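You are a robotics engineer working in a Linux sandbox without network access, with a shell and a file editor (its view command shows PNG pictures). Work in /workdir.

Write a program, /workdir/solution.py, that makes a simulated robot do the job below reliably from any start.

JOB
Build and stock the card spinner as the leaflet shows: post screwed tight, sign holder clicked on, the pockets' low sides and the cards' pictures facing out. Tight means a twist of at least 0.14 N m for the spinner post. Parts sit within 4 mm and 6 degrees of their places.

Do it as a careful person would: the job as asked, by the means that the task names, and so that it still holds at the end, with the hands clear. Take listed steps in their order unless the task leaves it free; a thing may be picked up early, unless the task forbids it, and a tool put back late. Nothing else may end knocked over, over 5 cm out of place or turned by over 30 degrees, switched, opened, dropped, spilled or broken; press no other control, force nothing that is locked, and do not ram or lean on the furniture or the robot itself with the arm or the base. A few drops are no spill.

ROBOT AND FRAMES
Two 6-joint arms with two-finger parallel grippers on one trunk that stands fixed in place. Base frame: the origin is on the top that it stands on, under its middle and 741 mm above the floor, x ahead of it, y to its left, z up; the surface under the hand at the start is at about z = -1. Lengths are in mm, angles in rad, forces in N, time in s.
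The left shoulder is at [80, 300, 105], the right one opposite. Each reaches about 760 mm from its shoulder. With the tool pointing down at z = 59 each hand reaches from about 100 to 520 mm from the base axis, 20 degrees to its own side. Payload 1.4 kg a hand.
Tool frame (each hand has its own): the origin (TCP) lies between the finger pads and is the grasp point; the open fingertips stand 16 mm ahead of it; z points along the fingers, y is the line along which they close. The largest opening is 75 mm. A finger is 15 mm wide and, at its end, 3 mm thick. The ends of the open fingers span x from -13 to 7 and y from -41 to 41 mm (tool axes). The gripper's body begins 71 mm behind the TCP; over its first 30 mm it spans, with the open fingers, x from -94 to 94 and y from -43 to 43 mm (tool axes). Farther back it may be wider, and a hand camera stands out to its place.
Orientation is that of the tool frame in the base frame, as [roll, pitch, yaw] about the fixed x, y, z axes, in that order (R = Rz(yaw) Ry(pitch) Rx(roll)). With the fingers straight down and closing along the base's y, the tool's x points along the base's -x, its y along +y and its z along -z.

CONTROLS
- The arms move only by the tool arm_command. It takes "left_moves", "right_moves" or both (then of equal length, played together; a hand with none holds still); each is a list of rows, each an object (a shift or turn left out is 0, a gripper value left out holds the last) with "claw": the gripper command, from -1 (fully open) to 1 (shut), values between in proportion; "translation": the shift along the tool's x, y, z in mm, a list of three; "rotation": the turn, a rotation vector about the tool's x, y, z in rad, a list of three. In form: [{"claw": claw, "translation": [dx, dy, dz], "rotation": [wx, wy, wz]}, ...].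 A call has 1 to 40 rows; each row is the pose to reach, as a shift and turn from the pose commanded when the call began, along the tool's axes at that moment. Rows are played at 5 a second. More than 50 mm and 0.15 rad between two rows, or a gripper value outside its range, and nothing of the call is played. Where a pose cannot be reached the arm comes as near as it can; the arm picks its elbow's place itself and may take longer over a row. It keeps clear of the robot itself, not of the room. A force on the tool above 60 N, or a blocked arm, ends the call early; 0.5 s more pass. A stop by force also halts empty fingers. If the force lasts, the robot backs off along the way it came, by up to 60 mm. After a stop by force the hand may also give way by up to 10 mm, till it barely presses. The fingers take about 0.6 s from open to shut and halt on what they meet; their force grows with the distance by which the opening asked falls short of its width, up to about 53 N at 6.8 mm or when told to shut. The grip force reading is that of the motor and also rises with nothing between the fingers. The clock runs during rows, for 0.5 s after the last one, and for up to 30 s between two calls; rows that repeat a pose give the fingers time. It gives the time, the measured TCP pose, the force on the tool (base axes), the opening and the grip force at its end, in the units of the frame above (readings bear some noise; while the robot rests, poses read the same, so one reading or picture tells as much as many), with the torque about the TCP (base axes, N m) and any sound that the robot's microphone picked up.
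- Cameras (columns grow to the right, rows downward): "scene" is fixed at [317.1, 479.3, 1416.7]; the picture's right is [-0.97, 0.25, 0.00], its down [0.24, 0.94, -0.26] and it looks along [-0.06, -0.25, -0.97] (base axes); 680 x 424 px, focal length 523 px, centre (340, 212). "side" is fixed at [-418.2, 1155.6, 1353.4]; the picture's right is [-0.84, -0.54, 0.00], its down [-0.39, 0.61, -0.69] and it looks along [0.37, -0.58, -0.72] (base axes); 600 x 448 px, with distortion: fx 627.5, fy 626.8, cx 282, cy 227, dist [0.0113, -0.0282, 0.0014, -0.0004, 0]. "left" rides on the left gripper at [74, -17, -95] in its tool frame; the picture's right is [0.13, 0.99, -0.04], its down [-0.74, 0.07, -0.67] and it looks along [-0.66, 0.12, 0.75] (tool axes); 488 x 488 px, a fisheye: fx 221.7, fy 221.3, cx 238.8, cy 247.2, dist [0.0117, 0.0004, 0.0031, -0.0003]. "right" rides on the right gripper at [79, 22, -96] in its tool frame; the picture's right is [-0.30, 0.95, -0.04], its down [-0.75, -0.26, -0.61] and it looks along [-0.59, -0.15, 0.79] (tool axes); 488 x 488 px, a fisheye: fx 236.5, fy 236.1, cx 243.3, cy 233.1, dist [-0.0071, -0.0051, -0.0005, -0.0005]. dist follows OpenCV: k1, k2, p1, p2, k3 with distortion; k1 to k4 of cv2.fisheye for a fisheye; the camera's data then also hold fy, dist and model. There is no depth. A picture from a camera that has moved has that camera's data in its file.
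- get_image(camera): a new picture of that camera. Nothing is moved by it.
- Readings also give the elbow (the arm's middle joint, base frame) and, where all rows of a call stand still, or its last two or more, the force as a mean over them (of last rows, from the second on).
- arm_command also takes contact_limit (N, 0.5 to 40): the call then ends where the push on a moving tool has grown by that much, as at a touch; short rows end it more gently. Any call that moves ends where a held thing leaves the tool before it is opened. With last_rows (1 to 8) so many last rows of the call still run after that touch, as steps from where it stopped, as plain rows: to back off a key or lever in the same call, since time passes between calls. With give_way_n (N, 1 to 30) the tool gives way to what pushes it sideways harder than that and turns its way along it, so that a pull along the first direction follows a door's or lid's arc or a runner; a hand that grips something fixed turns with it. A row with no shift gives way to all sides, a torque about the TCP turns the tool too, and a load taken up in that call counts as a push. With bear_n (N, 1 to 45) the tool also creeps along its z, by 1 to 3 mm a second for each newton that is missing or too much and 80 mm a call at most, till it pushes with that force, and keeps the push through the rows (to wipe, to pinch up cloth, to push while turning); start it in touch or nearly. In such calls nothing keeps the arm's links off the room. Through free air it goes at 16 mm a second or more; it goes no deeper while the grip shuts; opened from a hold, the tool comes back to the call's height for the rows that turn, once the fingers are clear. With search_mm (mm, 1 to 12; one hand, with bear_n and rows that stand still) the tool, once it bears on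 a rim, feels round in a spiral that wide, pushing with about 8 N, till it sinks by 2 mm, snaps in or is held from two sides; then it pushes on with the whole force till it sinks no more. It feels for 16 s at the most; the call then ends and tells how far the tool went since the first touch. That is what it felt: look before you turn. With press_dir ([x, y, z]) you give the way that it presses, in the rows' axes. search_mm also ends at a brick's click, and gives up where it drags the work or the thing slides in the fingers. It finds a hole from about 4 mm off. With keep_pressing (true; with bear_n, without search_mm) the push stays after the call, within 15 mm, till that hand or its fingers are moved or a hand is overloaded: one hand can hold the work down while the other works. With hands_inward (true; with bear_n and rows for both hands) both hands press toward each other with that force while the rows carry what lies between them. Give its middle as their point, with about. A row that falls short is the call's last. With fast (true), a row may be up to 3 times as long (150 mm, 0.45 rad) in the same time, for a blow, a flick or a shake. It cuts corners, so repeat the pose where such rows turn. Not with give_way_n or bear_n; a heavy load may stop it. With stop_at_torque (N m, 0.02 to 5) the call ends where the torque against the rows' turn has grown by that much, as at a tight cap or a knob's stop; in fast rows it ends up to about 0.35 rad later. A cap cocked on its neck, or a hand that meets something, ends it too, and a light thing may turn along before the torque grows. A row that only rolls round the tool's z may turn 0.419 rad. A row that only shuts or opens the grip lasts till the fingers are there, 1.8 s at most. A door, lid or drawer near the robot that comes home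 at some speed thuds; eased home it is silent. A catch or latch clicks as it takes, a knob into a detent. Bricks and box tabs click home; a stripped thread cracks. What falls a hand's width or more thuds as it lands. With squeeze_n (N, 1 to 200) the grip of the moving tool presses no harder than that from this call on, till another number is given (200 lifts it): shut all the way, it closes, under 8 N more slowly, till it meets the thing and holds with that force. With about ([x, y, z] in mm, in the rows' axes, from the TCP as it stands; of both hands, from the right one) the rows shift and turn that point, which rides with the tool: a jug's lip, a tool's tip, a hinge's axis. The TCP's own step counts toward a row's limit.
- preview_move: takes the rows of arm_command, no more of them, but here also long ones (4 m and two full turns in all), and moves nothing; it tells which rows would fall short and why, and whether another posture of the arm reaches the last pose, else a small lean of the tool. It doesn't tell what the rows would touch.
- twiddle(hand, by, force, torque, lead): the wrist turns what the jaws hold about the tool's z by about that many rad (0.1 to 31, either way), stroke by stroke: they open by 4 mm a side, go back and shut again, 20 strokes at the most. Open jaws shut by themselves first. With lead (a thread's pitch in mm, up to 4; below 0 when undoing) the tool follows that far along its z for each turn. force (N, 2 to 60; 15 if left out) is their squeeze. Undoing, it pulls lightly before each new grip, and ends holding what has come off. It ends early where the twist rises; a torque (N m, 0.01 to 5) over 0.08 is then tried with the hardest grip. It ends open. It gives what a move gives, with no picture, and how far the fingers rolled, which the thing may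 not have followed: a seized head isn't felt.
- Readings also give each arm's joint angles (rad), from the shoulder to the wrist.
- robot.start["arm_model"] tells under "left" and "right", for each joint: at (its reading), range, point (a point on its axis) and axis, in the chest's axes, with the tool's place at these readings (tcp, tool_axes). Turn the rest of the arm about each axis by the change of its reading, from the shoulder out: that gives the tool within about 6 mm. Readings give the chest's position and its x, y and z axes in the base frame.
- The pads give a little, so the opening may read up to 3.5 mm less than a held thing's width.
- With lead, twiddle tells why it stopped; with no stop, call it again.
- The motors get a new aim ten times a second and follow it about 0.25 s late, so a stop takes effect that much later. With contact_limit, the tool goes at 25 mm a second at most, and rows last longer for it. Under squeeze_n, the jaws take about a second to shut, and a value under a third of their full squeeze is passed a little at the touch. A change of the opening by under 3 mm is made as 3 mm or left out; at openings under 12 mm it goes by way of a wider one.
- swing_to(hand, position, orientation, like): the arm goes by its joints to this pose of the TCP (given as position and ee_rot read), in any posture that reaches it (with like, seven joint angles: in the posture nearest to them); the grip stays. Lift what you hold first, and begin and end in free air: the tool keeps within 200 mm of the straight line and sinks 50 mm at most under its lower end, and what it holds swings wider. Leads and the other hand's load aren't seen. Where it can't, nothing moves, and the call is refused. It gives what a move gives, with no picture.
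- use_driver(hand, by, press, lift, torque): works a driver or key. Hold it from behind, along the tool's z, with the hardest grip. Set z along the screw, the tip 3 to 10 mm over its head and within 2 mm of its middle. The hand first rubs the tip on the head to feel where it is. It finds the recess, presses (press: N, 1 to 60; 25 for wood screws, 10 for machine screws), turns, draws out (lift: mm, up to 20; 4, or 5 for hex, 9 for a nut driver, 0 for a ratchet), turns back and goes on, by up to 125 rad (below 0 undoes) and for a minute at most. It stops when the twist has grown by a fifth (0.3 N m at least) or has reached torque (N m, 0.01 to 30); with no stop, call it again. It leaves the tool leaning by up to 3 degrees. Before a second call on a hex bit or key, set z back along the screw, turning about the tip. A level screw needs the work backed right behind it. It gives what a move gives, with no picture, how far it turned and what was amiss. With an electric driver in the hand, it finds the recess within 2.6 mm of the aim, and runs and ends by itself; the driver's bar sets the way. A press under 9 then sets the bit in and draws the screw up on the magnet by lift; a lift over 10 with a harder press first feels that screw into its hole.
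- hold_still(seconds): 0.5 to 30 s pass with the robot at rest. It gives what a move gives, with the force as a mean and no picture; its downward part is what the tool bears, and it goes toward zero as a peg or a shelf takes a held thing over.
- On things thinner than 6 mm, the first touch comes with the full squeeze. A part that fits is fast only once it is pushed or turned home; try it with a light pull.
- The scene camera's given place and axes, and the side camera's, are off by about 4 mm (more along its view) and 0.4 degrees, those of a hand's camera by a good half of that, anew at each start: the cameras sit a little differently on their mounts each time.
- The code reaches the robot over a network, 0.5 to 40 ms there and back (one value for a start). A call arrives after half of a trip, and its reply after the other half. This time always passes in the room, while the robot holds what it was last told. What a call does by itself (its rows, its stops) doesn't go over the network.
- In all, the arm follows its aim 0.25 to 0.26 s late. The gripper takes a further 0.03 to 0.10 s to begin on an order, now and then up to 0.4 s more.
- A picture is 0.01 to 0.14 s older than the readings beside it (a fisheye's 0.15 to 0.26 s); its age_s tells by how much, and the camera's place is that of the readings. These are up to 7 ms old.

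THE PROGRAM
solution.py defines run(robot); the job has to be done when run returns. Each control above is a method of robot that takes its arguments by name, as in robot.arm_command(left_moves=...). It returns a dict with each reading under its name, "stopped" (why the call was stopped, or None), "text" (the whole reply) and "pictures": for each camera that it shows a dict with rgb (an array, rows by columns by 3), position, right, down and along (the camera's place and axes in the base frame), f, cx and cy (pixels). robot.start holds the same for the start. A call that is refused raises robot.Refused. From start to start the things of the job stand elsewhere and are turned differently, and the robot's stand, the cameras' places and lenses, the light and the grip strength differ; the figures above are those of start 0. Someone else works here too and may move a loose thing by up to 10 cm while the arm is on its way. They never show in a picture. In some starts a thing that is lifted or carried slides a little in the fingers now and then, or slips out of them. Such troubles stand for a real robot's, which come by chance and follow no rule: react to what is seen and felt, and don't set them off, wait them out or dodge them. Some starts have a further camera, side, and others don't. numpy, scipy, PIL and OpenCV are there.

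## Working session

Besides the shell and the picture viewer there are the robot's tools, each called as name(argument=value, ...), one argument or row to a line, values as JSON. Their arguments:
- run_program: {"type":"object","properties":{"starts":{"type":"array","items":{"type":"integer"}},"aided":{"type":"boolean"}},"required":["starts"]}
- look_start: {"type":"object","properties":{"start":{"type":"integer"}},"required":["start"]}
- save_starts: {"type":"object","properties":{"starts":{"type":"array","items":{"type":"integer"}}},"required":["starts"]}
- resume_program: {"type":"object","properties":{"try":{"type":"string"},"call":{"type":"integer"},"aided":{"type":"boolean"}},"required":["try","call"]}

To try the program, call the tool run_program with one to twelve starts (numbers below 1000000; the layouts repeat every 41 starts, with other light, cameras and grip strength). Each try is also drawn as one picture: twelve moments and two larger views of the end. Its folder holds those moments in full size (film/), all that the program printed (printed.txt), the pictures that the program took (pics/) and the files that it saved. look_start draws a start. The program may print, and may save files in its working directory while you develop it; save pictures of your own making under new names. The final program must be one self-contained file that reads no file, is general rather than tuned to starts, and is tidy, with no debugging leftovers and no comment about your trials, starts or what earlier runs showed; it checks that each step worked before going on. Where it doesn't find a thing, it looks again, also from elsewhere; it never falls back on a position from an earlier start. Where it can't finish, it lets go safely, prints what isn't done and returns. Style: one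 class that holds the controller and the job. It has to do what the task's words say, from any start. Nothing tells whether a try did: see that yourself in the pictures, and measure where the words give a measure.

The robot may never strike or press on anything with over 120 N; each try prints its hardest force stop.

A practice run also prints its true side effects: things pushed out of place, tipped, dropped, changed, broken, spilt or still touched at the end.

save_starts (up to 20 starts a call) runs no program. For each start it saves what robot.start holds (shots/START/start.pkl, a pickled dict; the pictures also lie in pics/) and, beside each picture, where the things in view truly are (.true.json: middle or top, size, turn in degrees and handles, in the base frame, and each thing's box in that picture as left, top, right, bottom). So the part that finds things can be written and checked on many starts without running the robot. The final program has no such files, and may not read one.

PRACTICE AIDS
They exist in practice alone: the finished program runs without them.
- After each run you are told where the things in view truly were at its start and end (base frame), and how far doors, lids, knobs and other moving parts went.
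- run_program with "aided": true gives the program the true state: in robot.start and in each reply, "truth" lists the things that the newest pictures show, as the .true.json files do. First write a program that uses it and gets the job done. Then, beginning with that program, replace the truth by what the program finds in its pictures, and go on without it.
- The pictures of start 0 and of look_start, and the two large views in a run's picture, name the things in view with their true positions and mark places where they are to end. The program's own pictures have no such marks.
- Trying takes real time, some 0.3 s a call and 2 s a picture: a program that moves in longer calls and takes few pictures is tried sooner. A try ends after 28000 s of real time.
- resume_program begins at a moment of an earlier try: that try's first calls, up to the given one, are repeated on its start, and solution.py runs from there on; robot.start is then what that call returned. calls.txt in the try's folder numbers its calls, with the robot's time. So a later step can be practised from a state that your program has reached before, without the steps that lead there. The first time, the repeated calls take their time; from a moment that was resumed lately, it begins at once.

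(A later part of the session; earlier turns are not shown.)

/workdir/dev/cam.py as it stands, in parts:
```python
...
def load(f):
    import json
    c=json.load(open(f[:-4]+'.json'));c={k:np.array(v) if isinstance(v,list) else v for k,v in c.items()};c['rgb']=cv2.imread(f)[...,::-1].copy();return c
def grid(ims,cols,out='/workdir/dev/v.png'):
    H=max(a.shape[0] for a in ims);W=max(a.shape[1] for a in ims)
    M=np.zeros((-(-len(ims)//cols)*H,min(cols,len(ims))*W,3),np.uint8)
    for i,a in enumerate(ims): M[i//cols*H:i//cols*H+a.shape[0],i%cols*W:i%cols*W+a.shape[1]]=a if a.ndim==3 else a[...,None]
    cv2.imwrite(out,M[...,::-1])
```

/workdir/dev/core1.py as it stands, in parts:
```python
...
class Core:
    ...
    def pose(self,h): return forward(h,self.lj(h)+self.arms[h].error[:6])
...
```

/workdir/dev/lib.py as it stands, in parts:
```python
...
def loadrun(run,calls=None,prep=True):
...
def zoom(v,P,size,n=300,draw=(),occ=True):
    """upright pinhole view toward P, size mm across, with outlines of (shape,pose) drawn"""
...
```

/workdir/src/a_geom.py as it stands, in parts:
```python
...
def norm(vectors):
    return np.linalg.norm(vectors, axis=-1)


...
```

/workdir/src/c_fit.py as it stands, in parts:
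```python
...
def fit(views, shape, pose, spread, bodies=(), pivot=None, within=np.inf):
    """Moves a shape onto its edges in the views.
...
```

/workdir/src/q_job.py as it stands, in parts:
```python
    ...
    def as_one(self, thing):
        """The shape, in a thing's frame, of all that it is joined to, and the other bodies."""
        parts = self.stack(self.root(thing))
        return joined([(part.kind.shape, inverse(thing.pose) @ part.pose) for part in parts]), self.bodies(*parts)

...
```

```bash
cd /workdir && cat src/c_fit.py dev/lib.py; cat src/b_shape.py | sed -n 1,200p | grep -n "^def \|^[A-Z]"
```

```text
# ---------------------------------------------------------------------------- fitting

def pixels_of(view, points):
    return project(view.lens, apply(inverse(view.pose), points))


def sample(image, pixels):
    """The image's values at an array of pixels."""
    flat = pixels.reshape(-1, 2).astype(np.float32)
    rows = np.resize(flat, (len(flat) // 512 + 1, 512, 2))
    values = cv2.remap(image, rows, None, cv2.INTER_LINEAR)
    return values.reshape(-1, *image.shape[2:])[:len(flat)].reshape(pixels.shape[:-1] + image.shape[2:])


def prepare(view):
    """Adds to a view the tones that edges are sought in, and where it shows anything."""
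    view.tones = cv2.GaussianBlur(np.log(view.rgb.astype(np.float32) + 30), (0, 0), 0.6)
    rows, columns = np.indices(view.rgb.shape[:2])
    off_centre = norm(np.dstack([columns, rows]) - view.lens.centre)
    lit = np.percentile(off_centre[cv2.medianBlur(view.rgb, 5).max(2) > 25], 99.9) - 9
    view.shown = cv2.erode(np.float32(off_centre < lit), np.ones((7, 7)), borderValue=0)
    return view


def in_sight(view, points, bodies):
    seen = sample(view.shown, pixels_of(view, points)) > 0.5
    seen[seen] = ~hidden(points[seen], view.pose[:3, 3], view.robot + bodies)
    return seen


def distinct_edges(view, shape, pose, bodies):
    """The visible outline of a posed shape, less the creases that blur into its silhouette."""
    eye = view.pose[:3, 3]
    edges = moved(pose, outline(shape, apply(inverse(pose), eye)))
    edges = edges[in_sight(view, edges[:, :3], bodies + [(shape, pose)])]
    sights = edges[:, :3] - eye
    across = unit(np.cross(sights, edges[:, 3:]))

    def flanked(by):
        return np.all([hidden(eye + 2 * (sights + side * by * across), eye, [(shape, pose)])
                       for side in (-1, 1)], 0)

    return edges[~flanked(0.3) | flanked(2.2 * norm(sights)[:, None] / view.lens.focal[0])]


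def find_edges(view, shape, pose, bodies, span):
    """The picture's strongest edges within a span (mm) across the outline of a posed shape.

    For each point of the outline it gives the point, its shift in the picture per mm that it
    moves, and the edges' offsets (pixels) and strengths."""
    edges = distinct_edges(view, shape, pose, bodies)
    pixels = pixels_of(view, edges[:, :3])
    slopes = pixels_of(view, edges[:, None, :3] + np.eye(3)) - pixels[:, None]
    along = unit(np.einsum("ni,nij->nj", edges[:, 3:], slopes))
    across = along[:, ::-1] * [1, -1]
    slopes = np.einsum("nij,nj->ni", slopes, across)
    reach = min(3 + np.ceil(span * norm(slopes).max(initial=0)), 30)
    steps = np.arange(-reach - 1, reach + 1.1, 0.5)
    lines = pixels[:, None] + steps[:, None] * across[:, None]
    tones = sum(sample(view.tones, lines + side * along[:, None]) for side in (-1, 0, 1)) / 3
    change = tones[:, 2:] - tones[:, :-2]
    grey = change.mean(2)
    change = np.hypot(grey, 1.5 * norm(change - grey[..., None]))
    before, at, after = change[:, :-2], change[:, 1:-1], change[:, 2:]
    peaks = at * (at > before) * (at >= after) * (sample(view.shown, lines[:, 2:-2]) > 0.5)
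    offsets = steps[2:-2] + np.clip(0.25 * (after - before) / (2 * at - before - after + 1e-9), -1, 1)
    strengths = peaks ** 2 / (peaks ** 2 + 0.035 ** 2)
    best = np.argsort(-strengths * (1 - 0.3 * abs(offsets) / reach), axis=1)[:, :5]
    return (edges[:, :3], slopes, np.take_along_axis(offsets, best, 1),
            np.take_along_axis(strengths, best, 1))


def fit(views, shape, pose, spread, bodies=(), pivot=None, within=np.inf):
    """Moves a shape onto its edges in the views.

    The spread tells how far it may shift and turn, in the frame of the pivot (its own, if none is
    given), and grow; only edges within a distance of the pivot count. The result holds the pose,
    the growth, and the share of the outline that lies on edges."""
    spread, total, rng = np.maximum(spread, 1e-6), np.zeros(7), np.random.default_rng(0)
    start, bodies = pose if pivot is None else pivot, list(bodies)
    axes, local = start[:3, :3], inverse(start) @ pose
    span = 2 * (spread[:3].max() + spread[3:].max() * shape.reach / 2)
    for width in (1.0, 0.4, 0.15, 0.0, 0.0):
        found = [find_edges(view, shape, pose, bodies, width * span + abs(total[6]) * shape.reach)
                 for view in views]
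        found = [np.concatenate(each) for each in zip(*found)]
        points, slopes, offsets, strengths = (each[norm(found[0] - start[:3, 3]) < within] for each in found)
        levers, slopes = (points - apply(start, total[:3])) @ axes, slopes @ axes
        jacobian = np.hstack([slopes, np.cross(levers, slopes), (levers * slopes).sum(1)[:, None]])
        offsets = offsets - jacobian[:, 6:] * total[6]
        blur = np.maximum(0.8, 0.3 * width * norm(jacobian * spread))[:, None]
        step = np.zeros(7)
        if width:
            some = rng.permutation(len(points))[:500]
            tries = np.vstack([step, rng.normal(size=(500, 7)) * spread * width])
            misses = ((tries @ jacobian[some].T)[..., None] - offsets[some]) / blur[some]
            scores = (strengths[some] / (1 + misses ** 2)).max(2).sum(1)
            step = tries[np.argmax(scores * (1 - 0.004 * norm((total + tries) / spread) ** 2))]
        for tolerance in np.geomspace(1.3, 0.7, 6):
            misses = offsets - (jacobian @ step)[:, None]
            weights = strengths * np.exp(-0.5 * (misses / (tolerance * blur)) ** 2)
            share = weights.max(1).sum() / (len(points) + 1)
            weights *= strengths / (weights.sum(1)[:, None] + 0.15) / (2 * blur) ** 2
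            normal = jacobian.T * weights.sum(1) @ jacobian + np.diag(spread ** -2)
            step = step + np.linalg.solve(normal, jacobian.T @ (weights * misses).sum(1)
                                          - (total + step) / spread ** 2)
        total = total + step
        pose = start @ to_pose(total) @ local
    return SimpleNamespace(pose=pose, growth=total[6], share=share, count=len(points), change=total,
                           doubt=np.sqrt(np.diag(np.linalg.inv(normal))))


# ---------------------------------------------------------------------------- finding

def ramp(values, zero, one):
    return np.clip((values - zero) / (one - zero), 0, 1)


def colour_map(view, colour):
    """How well each pixel has a colour, with the hand's own dark grey fingers as the standard."""
    rgb = cv2.GaussianBlur(view.rgb.astype(np.float32), (0, 0), 0.8) + 2
    tones = np.log(rgb / sample(rgb, view.finger_pixels).mean(0))
    light, red, blue = tones.mean(2), tones[..., 0] - tones[..., 1], tones[..., 2] - tones[..., 1]
    if colour == "pink":
        return ramp(red, 0.18, 0.3) * ramp(blue, 0.03, 0.12)
    if colour == "teal":
        return ramp(red, -0.32, -0.48)
    if colour == "brass":
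        return ramp(blue, -0.35, -0.6) * ramp(red, 0.08, 0.22)
    grey = ramp(np.hypot(red, blue - 0.03), 0.15, 0.08)
    grey = grey * ramp(light, 0.5, 0.85) if colour == "white" else grey
    return cv2.morphologyEx(grey, cv2.MORPH_CLOSE, np.ones((5, 5)))


def unhidden(view):
    """Where a view shows the room and not the robot."""
    if not hasattr(view, "room"):
        rows, columns = np.mgrid[2:view.shown.shape[0]:4, 2:view.shown.shape[1]:4]
        far = apply(view.pose, 900 * sight_lines(view.lens, np.c_[columns.ravel(), rows.ravel()]))
        free = np.float32(~hidden(far, view.pose[:3, 3], view.robot)).reshape(rows.shape)
        view.room = view.shown * cv2.resize(cv2.erode(free, np.ones((3, 3))), view.shown.shape[::-1])
    return view.room


def colour_agreement(views, colour, points):
    """How far the views agree that points have a colour."""
    votes, voters = 0.0, 0.4
    for view in views:
        pixels = pixels_of(view, points)
        weight = sample(unhidden(view), pixels) * np.minimum(400 / norm(points - view.pose[:3, 3]), 1) ** 2
        votes, voters = votes + weight * sample(colour_map(view, colour), pixels), voters + weight
    return np.float32(votes / voters)


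def likely_poses(views, kind, bodies, centre, extent):
    """Poses where a kind's section has its colour and the space around has not, and how clearly."""
    cell, section = 3.0, kind.section
    xs, ys = (np.arange(centre[i] - extent[i], centre[i] + extent[i], cell) for i in (0, 1))
    points = np.dstack(np.meshgrid(xs, ys, centre[2] + section.middle[2], indexing="ij"))
    agreement = colour_agreement(views, kind.colour, points) ** 2
    steps = cell * np.arange(-int(section.reach / cell) - 10, int(section.reach / cell) + 11)
    around = np.dstack(np.meshgrid(steps, steps, section.middle[2], indexing="ij"))

    def mean_over(region):
        return cv2.filter2D(agreement, -1, region / region.sum())

    responses = []
    for yaw in kind.yaws:
        local = apply(turn(2, -yaw), around)
        distance = distance_to(section, local)
        sides = [mean_over((abs(distance - 22) < 6) & (side * local[..., i] > 0))
                 for i in (0, 1) for side in (-1, 1)]
        responses.append(mean_over(distance < 2) - np.max(sides, 0) - 0.5 * np.mean(sides, 0))
    response, poses = np.max(responses, 0), []
    least = max(0.4 * response.max(), 0.03)
    while response.max() > least and len(poses) < 4:
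        best = np.unravel_index(response.argmax(), response.shape)
        if all(distance_to(shape, apply(inverse(pose), points[best])) > 4 for shape, pose in bodies):
            yaw = kind.yaws[np.argmax([each[best] for each in responses])]
            poses.append((upright(np.r_[points[best][:2], centre[2]], yaw), response[best]))
        response[norm(points - points[best]) < max(0.3 * section.reach, 20)] = 0
    return poses


def point_cloud(views, matches):
    """Places of the room that matched features agree on."""
    i, j, here, there = matches
    cameras = np.array([view.pose for view in views])
    a, b = (np.einsum("nij,nj->ni", cameras[k, :3, :3], ways) for k, ways in ((i, here), (j, there)))
    normal, between = np.cross(a, b), cameras[j, :3, 3] - cameras[i, :3, 3]
    depths = (np.cross(between, b) * normal).sum(1) / (norm(normal) ** 2 + 1e-9)
    good = (abs(sight_line_misses(cameras, matches)[0]) < 0.004) & (norm(normal) > 0.15) & (depths > 80)
    for index, view in enumerate(views):
        good[i == index] &= sample(unhidden(view), project(view.lens, here[i == index])) > 0.5
    points = (cameras[i, :3, 3] + depths[:, None] * a)[good]
    return points[KDTree(points).query(points, k=[4])[0][:, 0] < 8]


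def print_seen(view, patch, bodies):
    """How much of a flat patch (a grid of points) a view shows, and how dark its fine print is."""
    seen = in_sight(view, patch.reshape(-1, 3), bodies).reshape(patch.shape[:2])
    seen = cv2.erode(np.uint8(seen), np.ones((7, 7))) > 0
    marks = cv2.morphologyEx(sample(view.tones, pixels_of(view, patch)).mean(2), cv2.MORPH_BLACKHAT, np.ones((7, 1)))
    return seen.mean(), np.percentile(marks[seen], 90) if seen.any() else 0.0
import sys,pickle,time,glob
import os
_s=''.join(open(_f).read() for _f in sorted(glob.glob('/workdir/src/[a-w]_*.py')));_p='/tmp/all_%d.py'%os.getpid();open(_p,'w').write(_s);exec(compile(_s,_p,'exec'))
from cam import grid
np.set_printoptions(precision=2,suppress=True,linewidth=190)
def loadrun(run,calls=None,prep=True):
    run=glob.glob(f'/workdir/runs/{run}')[0]
    d=pickle.load(open(run+'/log.pkl','rb'));V=[];job=d['job']=fakejob(d)
    F=sorted((int(f.split('/')[-1].split('_')[0]),f) for f in glob.glob(run+'/pics/*.png') if 'left' in f or 'right' in f)[-len(d['views']):]
    for v,(_,f) in zip(d['views'],F):
        if calls and not calls[0]<=v['call']<=calls[1]: continue
        v=SimpleNamespace(**v);v.rgb=cv2.imread(f)[...,::-1].copy()
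        if prep: prepare(v)
        v.pose0=v.pose;job.situate(v);v.tool=true_pose(v.hand,v.joints,d['err'][v.hand]);V.append(v)
    d['views']=V;d['by']={v.call:v for v in V}
    return d
def plane(v,o,a,b,w,h,res=0.2,step=10,T=np.eye(4),dots=True):
    """rectified view of the plane o + X a + Y b, Y upward in the picture"""
    X,Y=np.meshgrid(np.arange(w[0],w[1],res),np.arange(h[1],h[0],-res))
    P=np.array(o)+X[...,None]*np.array(a)+Y[...,None]*np.array(b)
    uv=project(v.lens,apply(inverse(v.pose)@T,P)).astype(np.float32)
    im=cv2.remap(v.rgb,uv[...,0],uv[...,1],cv2.INTER_LANCZOS4)
    if dots:
      for y in range(-300,300,step):
        for x in range(-300,300,step):
            cv2.circle(im,(int((x-w[0])/res),int((h[1]-y)/res)),2 if x==y==0 else 1,(255,0,0),-1)
        if y%(2*step)==0: cv2.putText(im,str(y),(0,int((h[1]-y)/res)+4),0,.35,(255,255,0))
    return im
def side(v,o,w,h,**k):
    a=unit(np.cross(np.array(o)-v.pose[:3,3],UP));return plane(v,o,a,UP,w,h,**k)
def zoom(v,P,size,n=300,draw=(),occ=True):
    """upright pinhole view toward P, size mm across, with outlines of (shape,pose) drawn"""
    e=v.pose[:3,3];a=unit(np.array(P)-e);r=unit(np.cross(a,UP));d=np.cross(a,r);D=norm(np.array(P)-e);res=size/n
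    X,Y=np.meshgrid((np.arange(n)-n/2)*res,(np.arange(n)-n/2)*res)
    uv=pixels_of(v,np.array(P)+X[...,None]*r+Y[...,None]*d).astype(np.float32);im=cv2.remap(v.rgb,uv[...,0],uv[...,1],cv2.INTER_LANCZOS4)
    for k,(s,T) in enumerate(draw):
        E=moved(T,outline(s,apply(inverse(T),e)))[:,:3]
        if occ: E=E[in_sight(v,E,list(draw))]
        E=E-e
        for x,y in zip(E@r/(E@a)*D/res+n/2,E@d/(E@a)*D/res+n/2):
            if 0<=x<n-1 and 0<=y<n-1: im[int(y):int(y)+2,int(x):int(x)+2]=[(255,0,0),(0,0,255),(255,255,0)][k%3]
    return im
def recal(V):
    c,n=calibrate(V)
    for v in V:
        prepare(v);v.tool=true_pose(v.hand,v.joints,c[v.hand]);v.pose=v.tool@nudged(v.mount,c[v.hand].mount);v.robot=gripper(v.tool,getattr(v,'gap',75))
    return c,n

def plog(*a): print(*[round(float(x),2) if isinstance(x,(float,np.floating)) else x for x in a])
def fakejob(d,i=-1):
    job=SpinnerJob(SimpleNamespace(start=d['log'][i][4]))
    for h in HANDS: job.arms[h].error=d['err'][h]
    return job
def alltruth(V): return list({(t['name'],tuple(t['centre'])):t for v in V for t in v.truth or [] if 'centre' in t}.values())
def showfit(run,ids,size=None,n=250,cols=4,plain=True,at=None):
    run=glob.glob(f'/workdir/runs/{run}')[0].split('/')[-1];X=pickle.load(open(f'/workdir/runs/{run}/log.pkl','rb'))['extra'];ims=[]
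    for i in ids:
        x=X[i];d=loadrun(run,calls=(min(x['calls']),max(x['calls'])));K=kit(x['size']);s=K[x['name']].shape
        for c in x['calls'][:2]:
            v=d['by'][c];P=apply(x['pose'],s.middle if at is None else at)
            if plain: ims.append(zoom(v,P,size or 3*s.reach,n))
            ims.append(zoom(v,P,size or 3*s.reach,n,draw=[(s,x['pose'])]+[(K[k].shape,p) for k,p in x['others'] if norm(p[:3,3]-P)<170]))
    grid(ims,cols)
def viewfix(v,V):
    """free pose correction of one view against calibrated views"""
    W=[v]+V;M=match_views(W);k=M[0]==0;M=[m[k] for m in M];C=np.array([w.pose for w in W]);x=np.zeros(6);sp=np.r_[5,5,5,.02,.02,.02]
    for tol in np.r_[np.geomspace(.02,.0015,10),[.0015]*5]:
        C[0]=nudged(v.pose,x);m,J=sight_line_misses(C,M);w=tol/(tol**2+m**2/4);J=J[:,:6]*w[:,None];N=J.T@J+np.diag(sp**-2.);x-=np.linalg.solve(N,J.T@(w*m)+x/sp**2)
    return x,np.sqrt(np.diag(np.linalg.inv(N))),int((abs(m)<.003).sum())
def plot(x,y,xr,yr,size=(190,130),title=''):
    im=np.full((size[1],size[0],3),255,np.uint8);f=lambda a,b:(int((a-xr[0])/(xr[1]-xr[0])*size[0]),int((yr[1]-b)/(yr[1]-yr[0])*size[1]))
    cv2.line(im,f(xr[0],0),f(xr[1],0),(200,200,200));cv2.line(im,f(0,yr[0]),f(0,yr[1]),(200,200,200));cv2.rectangle(im,(0,0),(size[0]-1,size[1]-1),(0,0,0))
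    for a,b in zip(x,y): cv2.circle(im,f(a,np.clip(b,*yr)),1,(0,0,200),-1)
    cv2.putText(im,title,(3,12),0,.4,(0,0,0));return im
5:def stroke(start, end, spacing=2.5):
13:def rim(radius, height, count=None):
20:def frame(xs, ys, height):
26:def moved(pose, edges):
30:def hull(corners, edges=(), flank=None):
38:def box(xs, ys, zs):
44:def drum(radius, bottom, top, top_radius=None):
50:def bounded(corners, **fields):
56:def shape_of(pieces, marks=()):
72:def scaled(shape, size):
77:def joined(bodies):
88:def distance_to(shape, points):
94:def hidden(points, eye, bodies):
111:def outline(shape, eye):
125:PAD = 8.0    # how far the middle of the pads lies ahead of the tool's origin
127:FINGER = np.array([(14.5, -5.5, 3), (0, -18, 6.5), (-22, -39, 16), (-43, -65, 35), (-58, -94, 36)])
130:def finger(side):
137:FINGERS = {side: finger(side) for side in (-1, 1)}
138:PALM = shape_of([box((-95, 8), (-50, 50), (-82, -57)), box((-76, -13), (-31, 31), (-200, -82))])
141:def gripper(tool, gap):
146:def finger_balls():
156:LINK_BALLS = 12
157:FINGER_BALLS = finger_balls()
158:PALM_BALLS = np.array([(x, y, -72, 12) for x in np.linspace(-83, -5, 6) for y in (-31, -15, 0, 15, 31)]
162:def arm_balls(hand, joints, gap, mount):
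173:LINK = shape_of([box((-40, 295), (-42, 42), (-42, 70))])
174:WRIST_LINK = shape_of([box((-40, 110), (-42, 42), (-40, 100))])
175:PEDESTAL = shape_of([box((-50, 55), (-55, 55), (-120, 40)), box((-45, 45), (-105, 105), (-120, -83))])
178:def arm_bodies(hand, joints, gap, root):
```

```bash
cd /workdir && dev/tt 026 "^[A-Z]|Error|^stack" 150 | grep -v "^TRUE" | head -120
```

```text
MOVE pocket left 0.62 to turntable pitch 32 -5. 0. 49. call 533 t 772.4
stack 548 0.46 0.47 0.46 0.29 0.28 0.26 0.28 509 moved 1.4 0.9 -0. 0. err -0.3 -3.9 -4.9 yaw -1 tilt 0.0/0
stack 554 0.45 0.33 0.46 0.28 0.28 0.26 0.27 486 moved -0.1 -0.1 0.1 -0.1 err -0.4 -4.1 -4.8 yaw -1 tilt 0.0/0
PECK pocket 0 0 0.3 -1.5 -0.5 aim -6.95 depth 11.05
DONE pocket 0.64 -0.6 0. -0.9 0.1 1.2 -0.7 err -0.5 -3.2 -5. yaw 0 tilt 0.0/0
STATE pocket4 573
SPIN left pocket -48 -48.0
stack 587 0.48 0.51 0.48 0.29 0.25 0.26 0.23 641 moved -0.8 0. 0.5 -0.5 err -0.2 -4. -4.2 yaw -1 tilt 0.0/0
STATE pocket3s 588
MOVE pocket left 0.93 to turntable pitch 32 -5. 0. 49. call 588 t 861.7
stack 602 0.5 0.5 0.5 0.35 0.33 0.32 0.32 491 moved -0.1 0.3 -0.4 0.5 err -0.3 -3.8 -4.6 yaw -1 tilt 0.0/0
stack 610 0.5 0.5 0.5 0.34 0.32 0.31 0.32 491 moved 0.1 -0.4 -0.2 0. err -0.3 -4.1 -4.8 yaw -1 tilt 0.0/0
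PECK pocket 0 0 -0.5 -1.5 -0.7 aim -6.95 depth 11.05
DONE pocket 0.64 -0.8 0.1 -0.3 0.7 0.3 -0.1 err -2. -4. -5. yaw 0 tilt 0.0/0
STATE pocket3 629
SPIN left pocket -72 -72.0
stack 643 0.48 0.45 0.48 0.33 0.25 0.27 0.24 671 moved 0.3 0.7 0.1 0.1 err 0. -4.4 -4.7 yaw -2 tilt 0.0/0
STATE pocket2s 644
MOVE pocket left 1.44 to turntable pitch 24 -5. 0. 49. call 644 t 958.4
stack 657 0.54 0.4 0.54 0.25 0.28 0.22 0.25 594 moved -0.1 -0.3 -0.1 1. err -0.1 -4.7 -4.8 yaw -1 tilt 0.0/0
stack 668 0.52 0.51 0.52 0.28 0.26 0.23 0.25 553 moved 0.2 0.3 -0. 0.2 err 0.1 -4.3 -4.8 yaw -0 tilt 0.0/0
stack 674 0.5 0.5 0.37 0.29 0.26 0.22 0.26 540 moved -0.4 -0.3 0.1 -0.1 err -0.3 -4.6 -4.7 yaw -0 tilt 0.0/0
PECK pocket 0 0 -0.6 0.5 -0.3 aim -6.95 depth 11.05
DONE pocket 0.52 -0.4 0.4 -0.2 1.2 -0.1 -0.3 err -1.1 -3.6 -4.9 yaw 1 tilt 0.0/0
STATE pocket2 693
SPIN left pocket -72 -72.0
stack 712 0.5 0.5 0.5 0.31 0.23 0.23 0.22 780 moved 0. 0.1 0.4 0.6 err -0.2 -4.5 -4.3 yaw -1 tilt 0.0/0
STATE pocket1s 713
MOVE pocket left 1.99 to turntable pitch 32 -5. -17. 49. call 713 t 1067.6
stack 727 0.44 0.44 0.44 0.32 0.25 0.27 0.27 582 moved -0.1 -0.1 -0.1 -0. err -0.4 -4.6 -4.4 yaw -1 tilt 0.0/0
stack 733 0.38 0.35 0.36 0.31 0.26 0.27 0.27 596 moved 0. -0.2 -0.3 -0.1 err -0.3 -4.7 -4.6 yaw -1 tilt 0.0/0
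PECK pocket 0 0 -0.7 -1.1 -0.8 aim -6.95 depth 11.05
DONE pocket 0.55 -1.3 0.6 -1.3 0.2 0.5 0. err -1.5 -3.2 -4.8 yaw -0 tilt 0.0/0
STATE pocket1 752
MOVE card left 2.36 to pocket pitch 48 0. 0. 102. call 752 t 1132.2
stack 766 0.5 0.41 0.45 0.33 0.36 0.29 0.3 595 moved 1. 0.1 -0. -0.2 err -0.3 -3.6 -4.7 yaw -0 tilt 0.0/0
stack 775 0.49 0.5 0.42 0.27 0.35 0.26 0.31 670 moved -0. 0.4 0.1 0. err -0.3 -3.3 -4.5 yaw -0 tilt 0.0/0
PECK card 0 0 -4.5 4.9 -0.1 aim -8.17 depth 29.83
DONE card 0.37 -1.5 -0.1 2.6 -0.7 0.9 0.7 err -2.7 2.7 -4.6 yaw -3 tilt 3.0/1
STATE card5 799
MOVE card left 3.2 to pocket pitch 48 0. 0. 102. call 799 t 1202.1
stack 813 0.44 0.29 0.45 0.2 0.35 0.2 0.31 411 moved -0.7 0.4 -0.2 7.7 err -1. -3.9 -4.7 yaw 3 tilt 0.0/0
stack 824 0.5 0.49 0.35 0.28 0.34 0.17 0.27 362 moved 1. 0.2 0.1 -4. err 0. -3.7 -4.6 yaw -1 tilt 0.0/0
stack 832 0.5 0.5 0.38 0.19 0.34 0.18 0.28 371 moved 0.2 -0.2 0.2 -0.2 err 0.2 -3.9 -4.4 yaw -1 tilt 0.0/0
PECK card 0 0 6.3 2.8 -1.6 aim -8.17 depth 29.83
DONE card 0.44 -0.4 0.8 -1.1 -1.2 1.9 -1.2 err -3.8 -0.9 -4.5 yaw -1 tilt 3.0/3
STATE card4 856
SPIN left pocket 84 84.0
stack 870 0.4 0.4 0.4 0.26 0.22 0.21 0.21 940 moved -0.3 -0.1 0.4 -0.9 err -0. -4. -4. yaw -1 tilt 0.0/0
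STATE card3s 871
MOVE card left 3.01 to pocket pitch 48 0. 0. 102. call 871 t 1316.6
stack 890 0.5 0.5 0.41 0.3 0.36 0.28 0.3 703 moved 0.2 0.4 0.2 0.2 err 0.1 -3.6 -3.8 yaw -0 tilt 0.0/0
stack 901 0.57 0.56 0.56 0.29 0.34 0.26 0.28 785 moved -0.4 -0.3 -0. -0.2 err -0.3 -3.9 -3.9 yaw -1 tilt 0.0/0
stack 912 0.54 0.54 0.4 0.28 0.33 0.27 0.28 793 moved -0.4 -0.9 0.1 -0.2 err -0.7 -4.8 -3.8 yaw -1 tilt 0.0/0
PECK card 0 0 -4.5 2. 0.5 aim -4.17 depth 29.83
DONE card 0.5 -0.2 1.9 1.1 -0.4 1.4 1.2 err -2. -1.1 -3.8 yaw -2 tilt 3.0/1
STATE card3 940
MOVE card right 3.61 to pocket pitch 48 0. 0. 102. call 940 t 1414.7
stack 959 0.45 0.3 0.45 0.27 0.21 0.27 0.18 664 moved 0.7 -1. 0.3 2.2 err 0. -5.8 -3.5 yaw -1 tilt 0.0/0
stack 970 0.48 0.29 0.48 0.3 0.18 0.23 0.17 518 moved -1.1 1.1 -0.3 0.1 err -1.1 -4.7 -3.8 yaw -1 tilt 0.0/0
stack 981 0.48 0.48 0.48 0.31 0.19 0.28 0.16 498 moved -0.1 -0.2 0.1 0. err -1.2 -5. -3.7 yaw -1 tilt 0.0/0
PECK card 0 0 -2.8 -2.4 1. aim -4.17 depth 29.83
DONE card 0.54 -0.1 -0.3 0.4 0.2 3.4 -0.2 err 1.3 -7.1 -3.8 yaw 0 tilt 3.0/1
STATE card2 1011
SPIN left pocket 72 72.0
stack 1029 0.41 0.34 0.4 0.29 0.2 0.2 0.17 438 moved 0.9 0.4 0.4 -2.1 err -0.3 -4.6 -3.3 yaw -1 tilt 0.0/0
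STATE card1s 1030
MOVE card right 3.93 to pocket pitch 56 0. -24. 102. call 1030 t 1553.9
stack 1045 0.47 0.39 0.36 0.36 0.23 0.36 0.25 447 moved 0.1 -2.3 -0. 0.5 err -0.2 -6.9 -3.4 yaw -0 tilt 0.0/0
stack 1054 0.46 0.43 0.46 0.43 0.22 0.39 0.18 417 moved -1.4 2.8 -0.4 0.1 err -1.6 -4.1 -3.8 yaw -0 tilt 0.0/0
stack 1062 0.42 0.44 0.3 0.4 0.21 0.38 0.21 282 moved -0.9 -2.2 -0.1 -13.2 err -2.5 -6.3 -3.9 yaw -13 tilt 0.0/0
PECK card 0 0 3.7 -4.4 29.3 aim 23.83 depth 29.83
PECK card 0 1.5 3. -2.3 29.9 aim 25.3 depth 29.83
PECK card 0 -1.5 2.4 -7.3 29.2 aim 21.9 depth 29.83
PECK card 1.5 0 1.9 -4.3 30.6 aim 25.16 depth 29.83
PECK card -1.5 0 0.6 -4.6 30.3 aim 22.62 depth 29.83
PECK card 1.5 1.5 0.2 -3.5 0.8 aim -5.68 depth 29.83
DONE card 0.46 0.6 -0.2 2. 0.8 0.8 -2.5 err -3.4 -7.9 -4. yaw 3 tilt 3.0/2
STATE card1 1107
MOVE holder left 0.63 to post pitch 40 0. 0. 19. call 1107 t 1659.3
stack 1124 0.31 0.28 0.27 0.23 0.22 0.2 0.2 761 moved 0.1 1.9 0.3 -3.2 err -2.4 -3.4 -3.7 yaw -1 tilt 0.0/0
stack 1132 0.3 0.27 0.28 0.22 0.21 0.18 0.2 739 moved -0.1 0.2 0.3 0.1 err -2.5 -3.2 -3.4 yaw -1 tilt 0.0/0
PECK holder 0 0 0.7 -0.5 4. aim -1.96 depth 8.04
PECK holder 0 1.5 0.6 0.6 -1.4 aim -7.96 depth 8.04
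PRESS 3 -0.1 0.83 -1.78 None
PRESS 6 -0.17 0.29 -2.27 None
PRESS 9 -0.95 0.53 -3.24 None
PRESS 12 -1.61 -0.34 -4.13 None
PRESS 15 -2.68 -0.25 -5.56 None
PRESS 18 -2.77 -0.1 -8.94 None
PRESS 21 -3.87 -0.9 -11.25 None
PRESS 24 -4.26 -0.51 -11.68 None
PRESS 27 -4.5 -0.46 -12.03 None
PRESS 30 -4.91 -0.41 -12.55 None
PRESS 33 -5.33 -0.22 -13.02 None
PRESS 36 -5.68 -0.27 -13.35 None
PRESS 39 0.02 0.82 -2.67 None
PRESS 42 0.72 1.23 -2.79 None
PRESS 45 3.58 1.91 -2.97 None
PRESS 48 8.1 5.79 -2.81 None
DONE holder 0.19 1.8 0.1 0.5 -0.2 0.2 -0. err -10.5 -0.2 -4.4 tilt 0.0/0
STATE holder1 1191
MOVE sign left 0.64 to board pitch -16 0. 0. 46. call 1191 t 1752.8
PECK sign 0 0 1.7 -0.6 1.8 aim -6 depth 0
DONE sign 0.38 -1.7 -0.6 -0.6 0. 1.3 0.1 err 0.3 -4. -4.4 yaw 0 tilt 0.0/1
STATE sign1 1215
MOVE sign left 1.11 to holder pitch 48 0. 0. 46. call 1215 t 1789.8
stack 1230 0.34 0.2 0.22 0.15 0.13 0.16 0.22 691 moved 9. -3.3 0.2 -0.3 err -1.5 -3.4 -3.2 yaw -2 tilt 0.0/0
stack 1241 0.31 0.29 0.29 0.21 0.23 0.21 0.21 680 moved 0.6 -0.1 0.2 0.1 err -0.9 -3.5 -3. yaw -2 tilt 0.0/0
stack 1248 0.32 0.3 0.32 0.22 0.22 0.22 0.21 659 moved 0.2 0.2 0.1 0.1 err -0.7 -3.3 -2.9 yaw -2 tilt 0.0/0
PECK sign 0 0 -1.6 -0.5 12.2 aim 4.06 depth 14.06
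PECK sign 0 1.5 -1.1 -0.5 11.3 aim 4.21 depth 14.06
PECK sign 0 -1.5 -1.3 -1.1 12.4 aim 7.32 depth 14.06
PECK sign 1.5 0 0.4 0.1 -1.5 aim -7.65 depth 14.06
DONE sign 0.44 0.3 -0.9 -2.5 0.9 -0.2 -0. err -1.7 -3.3 -1.7 yaw -0 tilt 0.0/0
STATE sign1 1279
```

```bash
cd /workdir && awk '/^MOVE card/{n++} n==1||n==2' runs/026_start0/trace.txt | grep -E "lower|PECK|fit.*card|settle|let_go|anchor|fit.*pocket" | sed -E 's/np.float64//g; s/ +/ /g' | tr -d "()[]'," | cut -c1-150 | head -70
```

```text
fit 20 card 755 share 0.59 138 d -0.1 -0.3 -0.2 0. -0.4 -0.9 err -2.7 -4.2 -2.4 yaw -1 tilt 4.8/4
 settle  0.5 1.8 -0.2  0.3 -0.1 2.2 bias  0.5 1.8 -0.2
 settle -1.2 -2.4 -1.7  0.3 0.2 -1.5 bias -0.7 -0.5 -1.9
 anchor left 0.51 595 -0.1 0. 0.2
 anchor left 0.43 164 -0.2 0.3 -0.2
 anchor right 0.52 852 -1.1 0.1 -0.8
 anchor right 0.57 342 -0.1 0.2 0. 
fit 21 pocket 766 768 share 0.53 313 d -0.3 0. -0. -0. -0. 0.6 err -1.5 -3.6 -4.9 yaw 0 tilt 0.0/0
fit 22 card 766 768 share 0.59 172 d  0.5 0.2 -1. 0.1 0.1 0.1 err -0.6 -3.1 -3.5 yaw -0 tilt 2.7/2
 settle -0.2 -0.7 -0.7 -0.2 -0.6 0.3 0.6 0.2 1.2 -0.5 0.5 -0.9  0.5 0.3 -0.5 bias -0.2 -0.7 -0.3
 anchor left 0.5 669  0. -0. -0.1
 anchor left 0.5 209  0. 0.1 -0.4
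 anchor right 0.53 793 -0.9 0.6 -1. 
 anchor right 0.54 299  0.1 0.3 -0.1
fit 23 pocket 775 777 share 0.49 300 d  0.1 0.1 -0. -0. -0. -0.3 err -1.5 -3.4 -4.7 yaw 0 tilt 0.0/0
fit 24 card 775 777 share 0.72 181 d  0.8 -0.1 0.2 -0.1 -0.2 0.2 err -0.5 -2.8 -3.8 yaw -1 tilt 2.9/2
 778 l glide<lower 2 312.8 136.4 184.8 lag -2.2 0. -2.5 F -2 0 -1 Tz 0.05 gap 3.0 27.4 t 1176.7
 779 l glide<lower 2 314. 135.9 185.1 lag -0.7 -0.4 1.7 F 1 0 1 Tz 0.03 gap 3.0 27.4 t 1177.7
 780 l glide<lower 2 314.1 136.1 181.2 lag -0.6 -0.1 1.9 F 0 0 1 Tz 0.0 gap 3.0 27.1 t 1178.6
 781 l glide<lower 2 314.2 136. 175.8 lag -0.7 -0.8 0.5 F 0 0 0 Tz -0.04 gap 3.0 26.9 t 1179.5
 782 l glide<lower 2 314.6 135.8 171.7 lag  0.2 -0.6 0.4 F 0 0 0 Tz -0.01 gap 3.0 26.7 t 1180.4
 783 l glide<lower 2 314.2 136.2 167.8 lag -0.4 -0.5 0.5 F 1 0 0 Tz -0.02 gap 3.0 26.9 t 1181.3
 784 l glide<lower 2 314.4 136.1 164.2 lag  0. -0.5 0.9 F 0 0 0 Tz -0.02 gap 3.0 26.7 t 1182.2
 785 l glide<lower 2 314.9 136.1 159.8 lag  0.5 -0.8 0.5 F 1 1 0 Tz 0.0 gap 3.0 27.1 t 1183.2
 786 l glide<lower 2 313.7 136.4 155.6 lag -0.5 -0.2 0.3 F 0 0 0 Tz 0.01 gap 3.0 26.3 t 1184.1
 787 l glide<lower 2 314.2 136. 152.9 lag  0.2 -0.5 1.6 F 1 0 4 Tz -0.03 gap 3.0 27.0 t 1185.0
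 788 l glide<lower 2 315.3 135.8 151.6 lag  1.6 -0.6 4.2 F 0 0 3 Tz 0.02 gap 3.0 26.6 t 1185.9
 789 l glide<lower 2 316.8 135.2 151.4 lag  3.6 -0.6 7.9 F 0 0 4 Tz 0.01 gap 3.0 26.7 t 1186.8
PECK card 0.0 0.0 -4.5 4.9 -0.1 aim -8.17 depth 29.83
 790 l glide<lower 4 317.4 135. 152.8 lag 0.1 1.3 2.6 F 0 1 3 Tz 0.04 gap 3.0 27.3 t 1188.1
 791 l let_go<carry_out 1 317.4 134.9 152.8 lag 0.2 1.3 2.6 F 0 0 2 Tz 0.07 gap 3.0 27.7 t 1188.8
 792 l move_fingers<let_go 4 317.9 134.9 152.3 lag 0.4 0.9 2.1 F 1 1 1 Tz 0.01 gap 17.0 0.1 t 1190.4
 793 l glide<let_go 7 318. 134.4 189.  lag  0.5 -0.6 -2.5 F  0 -1 -2 Tz 0.05 gap 17.0 0.0 t 1192.3
fit 25 card 795 797 share 0.37 161 d -1.5 -0.1 2.6 -0.7 0.9 0.7 err -1.7 2.5 -2.  yaw -2 tilt 2.3/1
fit 26 card 802 share 0.57 138 d -0.4 -0.3 -0.2 0. -0.1 -0.4 err -3.2 -3.5 -2.4 yaw -1 tilt 4.8/4
 settle  0.2 1.5 -0.6 0.8 0.2 2.1 bias  0.2 1.5 -0.6
 settle -1.2 -1.7 -2.8 0.3 0.1 0.7 bias -1. -0.2 -3.5
 anchor left 0.45 411 -0.2 -0.1 0.6
 anchor left 0.51 152  0.1 -0. 0. 
 anchor right 0.35 726  0.3 -1.3 1.3
 anchor right 0.37 369 0.4 0. 0.3
fit 27 pocket 813 815 share 0.36 291 d -0. -0. 0. -0. 0. 0.1 err  4.4 -2.4 -4.9 yaw 4 tilt 0.0/0
fit 28 card 813 815 share 0.6 202 d -0.4 0.4 -0.7 0. -0.1 0.1 err  0.3 -3.4 -3.4 yaw -1 tilt 3.1/3
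 settle  0.3 1. -1.1 -0.3 1.4 -1.1 -0. 0.6 1.2  1.1 -0.4 1.9 -0.8 -0.1 -0.8 -0.7 -0.3 -0.1 bias -0.2 1.9 -0.3
 anchor left 0.5 362  0. 0. -0.1
 anchor left 0.54 230  0.1 -0. 0.6
 anchor right 0.52 616  1.5 0.8 -0.4
 anchor right 0.5 302 -0.1 0.2 0.2
fit 29 pocket 824 826 share 0.59 320 d -0. 0.4 0. -0. 0. 0.1 err  0.5 -3.8 -4.8 yaw -0 tilt 0.0/0
fit 30 card 824 826 share 0.63 179 d 0.3 0. 1.7 0.1 0.3 0.1 err  0.6 -4. -5.3 yaw -1 tilt 2.8/3
 settle -0.6 -3.1 1.7 -0.5 -0.1 -2.9 -0.1 0.4 -1.7 0.4 0. 1.2 bias -1.2 -1. -1.8
 anchor left 0.51 371  0.1 0.1 -0.1
 anchor left 0.55 230 0.1 0. 0.6
 anchor right 0.56 642  1.6 1. -0.4
 anchor right 0.57 327 -0. 0.2 0.1
fit 31 pocket 832 834 share 0.59 332 d -0. 0.3 0. -0. 0. 0.2 err  0.8 -4. -4.6 yaw -0 tilt 0.0/0
fit 32 card 832 834 share 0.67 203 d  0.1 -0.1 0.6 -0.1 0.2 0.  err  1. -3.7 -5.2 yaw -0 tilt 2.8/3
 835 l glide<lower 2 391.3 96.1 178.  lag  0.1 -1.8 -2.1 F 0 0 0 Tz 0.05 gap 3.0 27.1 t 1260.9
 836 l glide<lower 2 391.6 96.3 175.2 lag  0.5 -1.3 -1.  F 0 0 0 Tz 0.04 gap 3.0 26.9 t 1261.8
 837 l glide<lower 2 391.9 97. 170.6 lag  0.7 -0.5 -1.6 F  0 -2 1 Tz 0.02 gap 3.0 27.1 t 1262.7
 838 l glide<lower 2 391.9 97. 167.7 lag  0.6 -0.3 -0.5 F  1 -1 1 Tz 0.03 gap 3.0 27.1 t 1263.6
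 839 l glide<lower 2 392.2 96.6 164.9 lag  0.5 -1. 0.7 F  1 -2 0 Tz -0.03 gap 3.0 27.0 t 1264.5
 840 l glide<lower 2 392.3 96.7 160.8 lag  0.5 -0.9 0.6 F  1 -1 1 Tz -0.03 gap 3.0 26.7 t 1265.5
 841 l glide<lower 2 392.3 96.6 157.3 lag  0.3 -1. 1.1 F  1 -1 -1 Tz 0.01 gap 3.0 27.8 t 1266.4
 842 l glide<lower 2 392.5 96.3 153.4 lag  0.7 -0.6 1.2 F 0 0 0 Tz 0.03 gap 3.0 27.6 t 1267.3
 843 l glide<lower 2 392.6 96.1 150.3 lag  1. -0.1 2.  F  2 -4 2 Tz 0.0 gap 3.0 27.1 t 1268.2
 844 l glide<lower 2 393. 96. 147. lag  0.9 -1. 2.7 F 0 0 0 Tz -0.04 gap 3.0 27.8 t 1269.2
 845 l glide<lower 2 395. 94.2 146.6 lag  2.8 -2.8 6.1 F  0 -1 3 Tz 0.0 gap 3.0 26.9 t 1270.1
 846 l glide<lower 2 396.5 93. 144.9 lag  4.1 -4. 8.3 F  2 -1 4 Tz 0.0 gap 3.0 27.5 t 1271.0
PECK card 0.0 0.0  6.3 2.8 -1.6 aim -8.17 depth 29.83
```

```bash
cd /workdir && sed -n 1,175p src/a_geom.py
```

```text
"""Builds and stocks a card spinner with two soft arms and their hand cameras.

Lengths are in mm and angles in rad; a pose is a 4 x 4 matrix in the base frame.
"""
import itertools
import operator
from types import SimpleNamespace

import cv2
import numpy as np
from numpy.linalg import inv as inverse
from scipy.sparse import csr_matrix
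from scipy.spatial import ConvexHull, KDTree
from scipy.spatial.distance import cdist
from scipy.spatial.transform import Rotation

DEG = np.pi / 180
HANDS = ("left", "right")
UP = np.array([0.0, 0.0, 1.0])


# ---------------------------------------------------------------------------- poses

def shift(x=0.0, y=0.0, z=0.0):
    pose = np.eye(4)
    pose[:3, 3] = x, y, z
    return pose


def turn(axis, angle):
    """A turn about the x (0), y (1) or z (2) axis."""
    i, j = (axis + 1) % 3, (axis + 2) % 3
    pose = np.eye(4)
    pose[i, i] = pose[j, j] = np.cos(angle)
    pose[j, i] = np.sin(angle)
    pose[i, j] = -pose[j, i]
    return pose


def to_pose(vector):
    """The pose for a shift and a rotation vector, six numbers in all."""
    pose = shift(*vector[:3])
    pose[:3, :3] = cv2.Rodrigues(np.array(vector[3:6], float))[0]
    return pose


def to_vector(pose):
    return np.r_[pose[:3, 3], Rotation.from_matrix(pose[:3, :3]).as_rotvec()]


def apply(pose, points):
    return np.asarray(points, float) @ pose[:3, :3].T + pose[:3, 3]


def difference(goal, pose):
    """The shift and turn, in base axes, that take pose to goal."""
    return np.r_[goal[:3, 3] - pose[:3, 3], to_vector(goal @ inverse(pose))[3:]]


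def nudged(pose, vector):
    """The pose shifted, and turned about its own origin, along the base axes."""
    result = to_pose(np.r_[0, 0, 0, vector[3:6]]) @ pose
    result[:3, 3] = pose[:3, 3] + vector[:3]
    return result


def heading(pose):
    return np.arctan2(pose[1, 0], pose[0, 0])


def lean(pose):
    return np.arccos(np.clip(pose[2, 2], -1, 1))


def upright(place, yaw=0.0):
    return shift(*place) @ turn(2, yaw)


def hand_pose(place, yaw, pitch):
    """A tool pose whose fingers point down, and by the pitch toward the yaw's direction."""
    return upright(place, yaw) @ turn(1, np.pi - pitch)


def wrap(angle, period=2 * np.pi):
    return (angle + period / 2) % period - period / 2


def norm(vectors):
    return np.linalg.norm(vectors, axis=-1)


def unit(vectors):
    return vectors / (norm(vectors)[..., None] + 1e-12)


def eased(rows):
    """The parts of a way that are done after each row, at a speed that would take so many rows."""
    speeds = np.r_[0.4, 0.8, np.ones(int(rows) - 1), 0.6, 0.2] if rows >= 1.3 else np.array([0.7, 0.3])
    return speeds.cumsum() / speeds.sum()


# ---------------------------------------------------------------------------- arms

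ARM_ROOT = {"left": np.array([60.0, 300.0, 105.0]), "right": np.array([60.0, -300.0, 105.0])}
SHOULDER, UPPER_ARM, FOREARM, WRIST = 20.0, 264.0, (245.0, 60.0), 74.0
LINKS = [(2, shift(SHOULDER)), (1, shift(z=UPPER_ARM)), (1, shift(FOREARM[0], 0, FOREARM[1])),
         (1, shift(WRIST)), (2, shift()), (0, turn(1, np.pi / 2) @ shift(44.0, 0, 166.3))]
JOINT_LOW = np.array([-2.0, -1.3, -1.3, -1.5, -1.35, -2.04])
JOINT_HIGH = np.array([2.0, 2.0, 1.45, 1.52, 1.35, 2.04])
LINK_MASS = np.array([0.0, 1.47, 0.98, 0.47, 0.4, 0.7])
JOINT_SAG = np.array([0.05, 0.045, 0.06, 0.27, 0.83, 0.3]) * DEG    # per N m, unseen by the motors
FIRST_JOINT_PLAY = 0.13 * DEG
STIFFNESS = np.array([80.0, 80.0, 80.0, 10.0, 10.0, 10.0])    # N m per rad
HOME = np.array([0.0, 0.45, -0.3, 1.42, 0.0, 0.0])


def chain(hand, joints):
    """The joints' places and axes, and the tool's pose."""
    pose, places, axes = shift(*ARM_ROOT[hand]), [], []
    for (axis, link), angle in zip(LINKS, joints):
        places.append(pose[:3, 3])
        axes.append(pose[:3, axis])
        pose = pose @ turn(axis, angle) @ link
    return np.array(places), np.array(axes), pose


def forward(hand, joints):
    return chain(hand, joints)[2]


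def solve(hand, pose):
    """The joint angles for a tool pose; they are NaN beyond the arm's length."""
    wrist = pose @ inverse(LINKS[5][1])
    x, y, z = wrist[:3, 3] - ARM_ROOT[hand]
    swing = np.arctan2(y, x)
    axes = turn(2, -swing) @ wrist
    pitch = np.arctan2(-axes[2, 0], axes[0, 0])
    out, up = np.hypot(x, y) - SHOULDER - WRIST * np.cos(pitch), z + WRIST * np.sin(pitch)
    span = np.hypot(out, up)
    cosine = (UPPER_ARM ** 2 + span ** 2 - np.hypot(*FOREARM) ** 2) / (2 * UPPER_ARM * span)
    if cosine > 0.99:
        return np.full(6, np.nan)
    upper = np.arctan2(out, up) - np.arccos(cosine)
    fore = (np.arctan2(UPPER_ARM * np.cos(upper) - up, out - UPPER_ARM * np.sin(upper))
            + np.arctan2(FOREARM[1], FOREARM[0]))
    return np.array([swing, upper, fore - upper, pitch - fore,
                     np.arcsin(np.clip(axes[1, 0], -1, 1)), np.arctan2(-axes[1, 2], axes[1, 1])])


def joint_room(joints):
    """The angle left to the nearest joint end; negative out of reach."""
    return np.nan_to_num(np.minimum(joints - JOINT_LOW, JOINT_HIGH - joints).min(), nan=-1.0)


def torques(hand, joints, force, point):
    """The joint torques (N m) of a force (N) at a point."""
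    places, axes, _ = chain(hand, joints)
    return (np.cross(point - places, force) * axes).sum(1) / 1000


def sag(hand, joints, load=0.0):
    """How far the joints give under the arm's weight and a load (kg) in the hand."""
    places, axes, tool = chain(hand, joints)
    middles = np.vstack([(places[:-1] + places[1:]) / 2, places[5] + 80 * tool[:3, 2], tool[:3, 3]])
    masses = np.r_[LINK_MASS, load]
    moment = np.cumsum((middles * masses[:, None])[::-1], 0)[:0:-1]
    lever = moment - np.cumsum(masses[::-1])[:0:-1, None] * places
    return JOINT_SAG * 9.81e-3 * (lever[:, 0] * axes[:, 1] - lever[:, 1] * axes[:, 0])


# ---------------------------------------------------------------------------- cameras

def camera_pose(picture):
    left, _, right = np.linalg.svd(np.array([picture[k] for k in ("right", "down", "along")]).T)
    pose = shift(*picture["position"])
```

```bash
cd /workdir && cat > dev/t14.py <<'E'
from lib import *
d=loadrun('026_start0',calls=(1040,1135));job=d['job']
st=pickle.load(open('/workdir/runs/026_start0/state_card1.pkl','rb'));vars(job).update(st)
print([ (v.call,v.hand) for v in d['views']])
ims=[]
for c in (1124,1126):
    v=d['by'][c];shape,bodies=job.as_one(job.turntable)
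    f=fit([v],shape,job.turntable.pose,[2,2,.3,0,0,.05,0],bodies);print(f.share,f.count,f.change)
    P=job.turntable.pose[:3,3]+[0,0,60]
    ims.append(zoom(v,P,300,450,draw=[(shape,f.pose)]))
grid(ims,2)
E
rm -f dev/v.png; cd dev && python3 t14.py
```

```text
[(1045, 'right'), (1054, 'right'), (1062, 'right'), (1104, 'left'), (1106, 'right'), (1110, 'left'), (1124, 'left'), (1126, 'right'), (1132, 'left'), (1134, 'right')]
0.3041582961550519 773 [ 1.81  0.61  0.3  -0.    0.   -0.06  0.  ]
0.4006517562832044 537 [ 1.48 -0.31  0.17  0.   -0.   -0.02  0.  ]
```

View /workdir/dev/v.png

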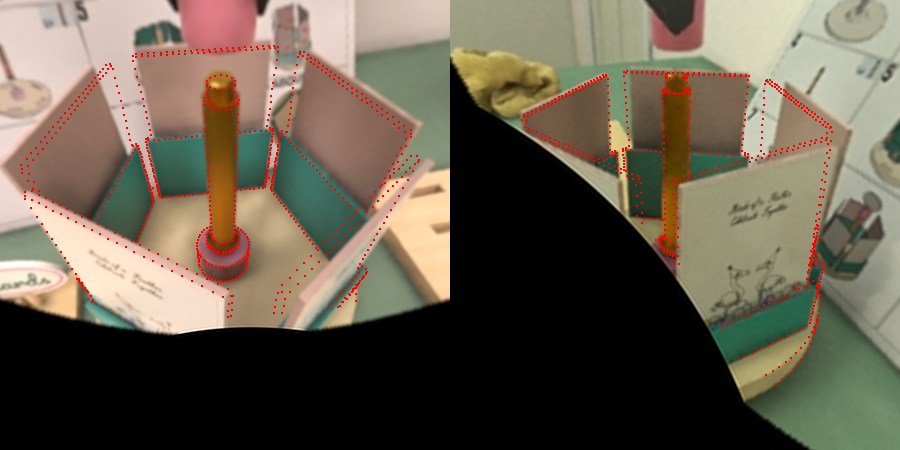

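```bash
cd /workdir && cat > dev/t15.py <<'E'
from lib import *
d=pickle.load(open('/workdir/runs/026_start0/log.pkl','rb'))
last=None
for v in d['views']:
    T=v['truth'] or []
    c=[t for t in T if t['name']=='spinner turntable']
    if not c or v['call']<790: continue
    c=np.array(c[0]['centre'])
    row=sorted((round(np.degrees(np.arctan2(*(np.array(t['centre'])-c)[1::-1]))),round(float(norm((np.array(t['centre'])-c)[:2])),1),t['tilt']) for t in T if t['name']=='sleeved greeting' and norm((np.array(t['centre'])-c))<125)
    pk=[round(float(norm((np.array(t['centre'])-c)[:2])),1) for t in T if t['name']=='card pocket']
    if row!=last: print(v['call'],row,pk[:2])
    last=row
print([t for t in T if t['name']=='sleeved greeting'][0])
E
cd dev && python3 t15.py | cut -c1-170 | awk 'NR%2==1'; ls ../runs/026_start0
```

```text
795 [(-144, 78.0, 1)] [78.2, 78.2]
832 [(-144, 78.0, 1), (-74, 80.1, 3)] [78.2, 78.2]
870 [(-62, 81.4, 3), (11, 81.4, 3)] [78.3, 78.3]
912 [(-134, 78.5, 3), (-62, 81.4, 3), (11, 81.4, 3)] [78.3, 78.3]
970 [(-132, 77.9, 1), (-60, 80.6, 3), (12, 80.8, 3), (155, 78.3, 2)] [78.6, 78.4]
1007 [(-132, 79.3, 0), (-61, 81.5, 3), (12, 80.8, 3), (155, 79.6, 1)] [78.6, 78.4]
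1054 [(-135, 80.6, 2), (-62, 79.6, 0), (10, 81.2, 4), (83, 80.6, 3), (156, 79.7, 2)] [77.8, 78.1]
1104 [(-151, 79.3, 1), (-78, 79.8, 1), (-6, 81.4, 4), (68, 81.2, 3), (139, 77.2, 2)] [78.4, 78.4]
1214 [(-76, 79.3, 0), (-6, 78.4, 1), (67, 80.6, 3), (138, 80.7, 3)] [78.8, 78.4]
{'name': 'sleeved greeting', 'centre': [465.0, 162.0, 108.0], 'size': [87.0, 3.0, 119.0], 'yaw': 85.0, 'tilt': 1, 'foot_top_z': [49.0, 168.0]}
calls.txt
film
film.png
log.pkl
pics
printed.txt
solution.py
state_card1.pkl
state_card1s.pkl
state_card2.pkl
state_card3.pkl
state_card3s.pkl
state_card4.pkl
state_card5.pkl
state_holder1.pkl
state_pocket1.pkl
state_pocket1s.pkl
state_pocket2.pkl
state_pocket2s.pkl
state_pocket3.pkl
state_pocket3s.pkl
state_pocket4.pkl
state_sign1.pkl
trace.txt
```

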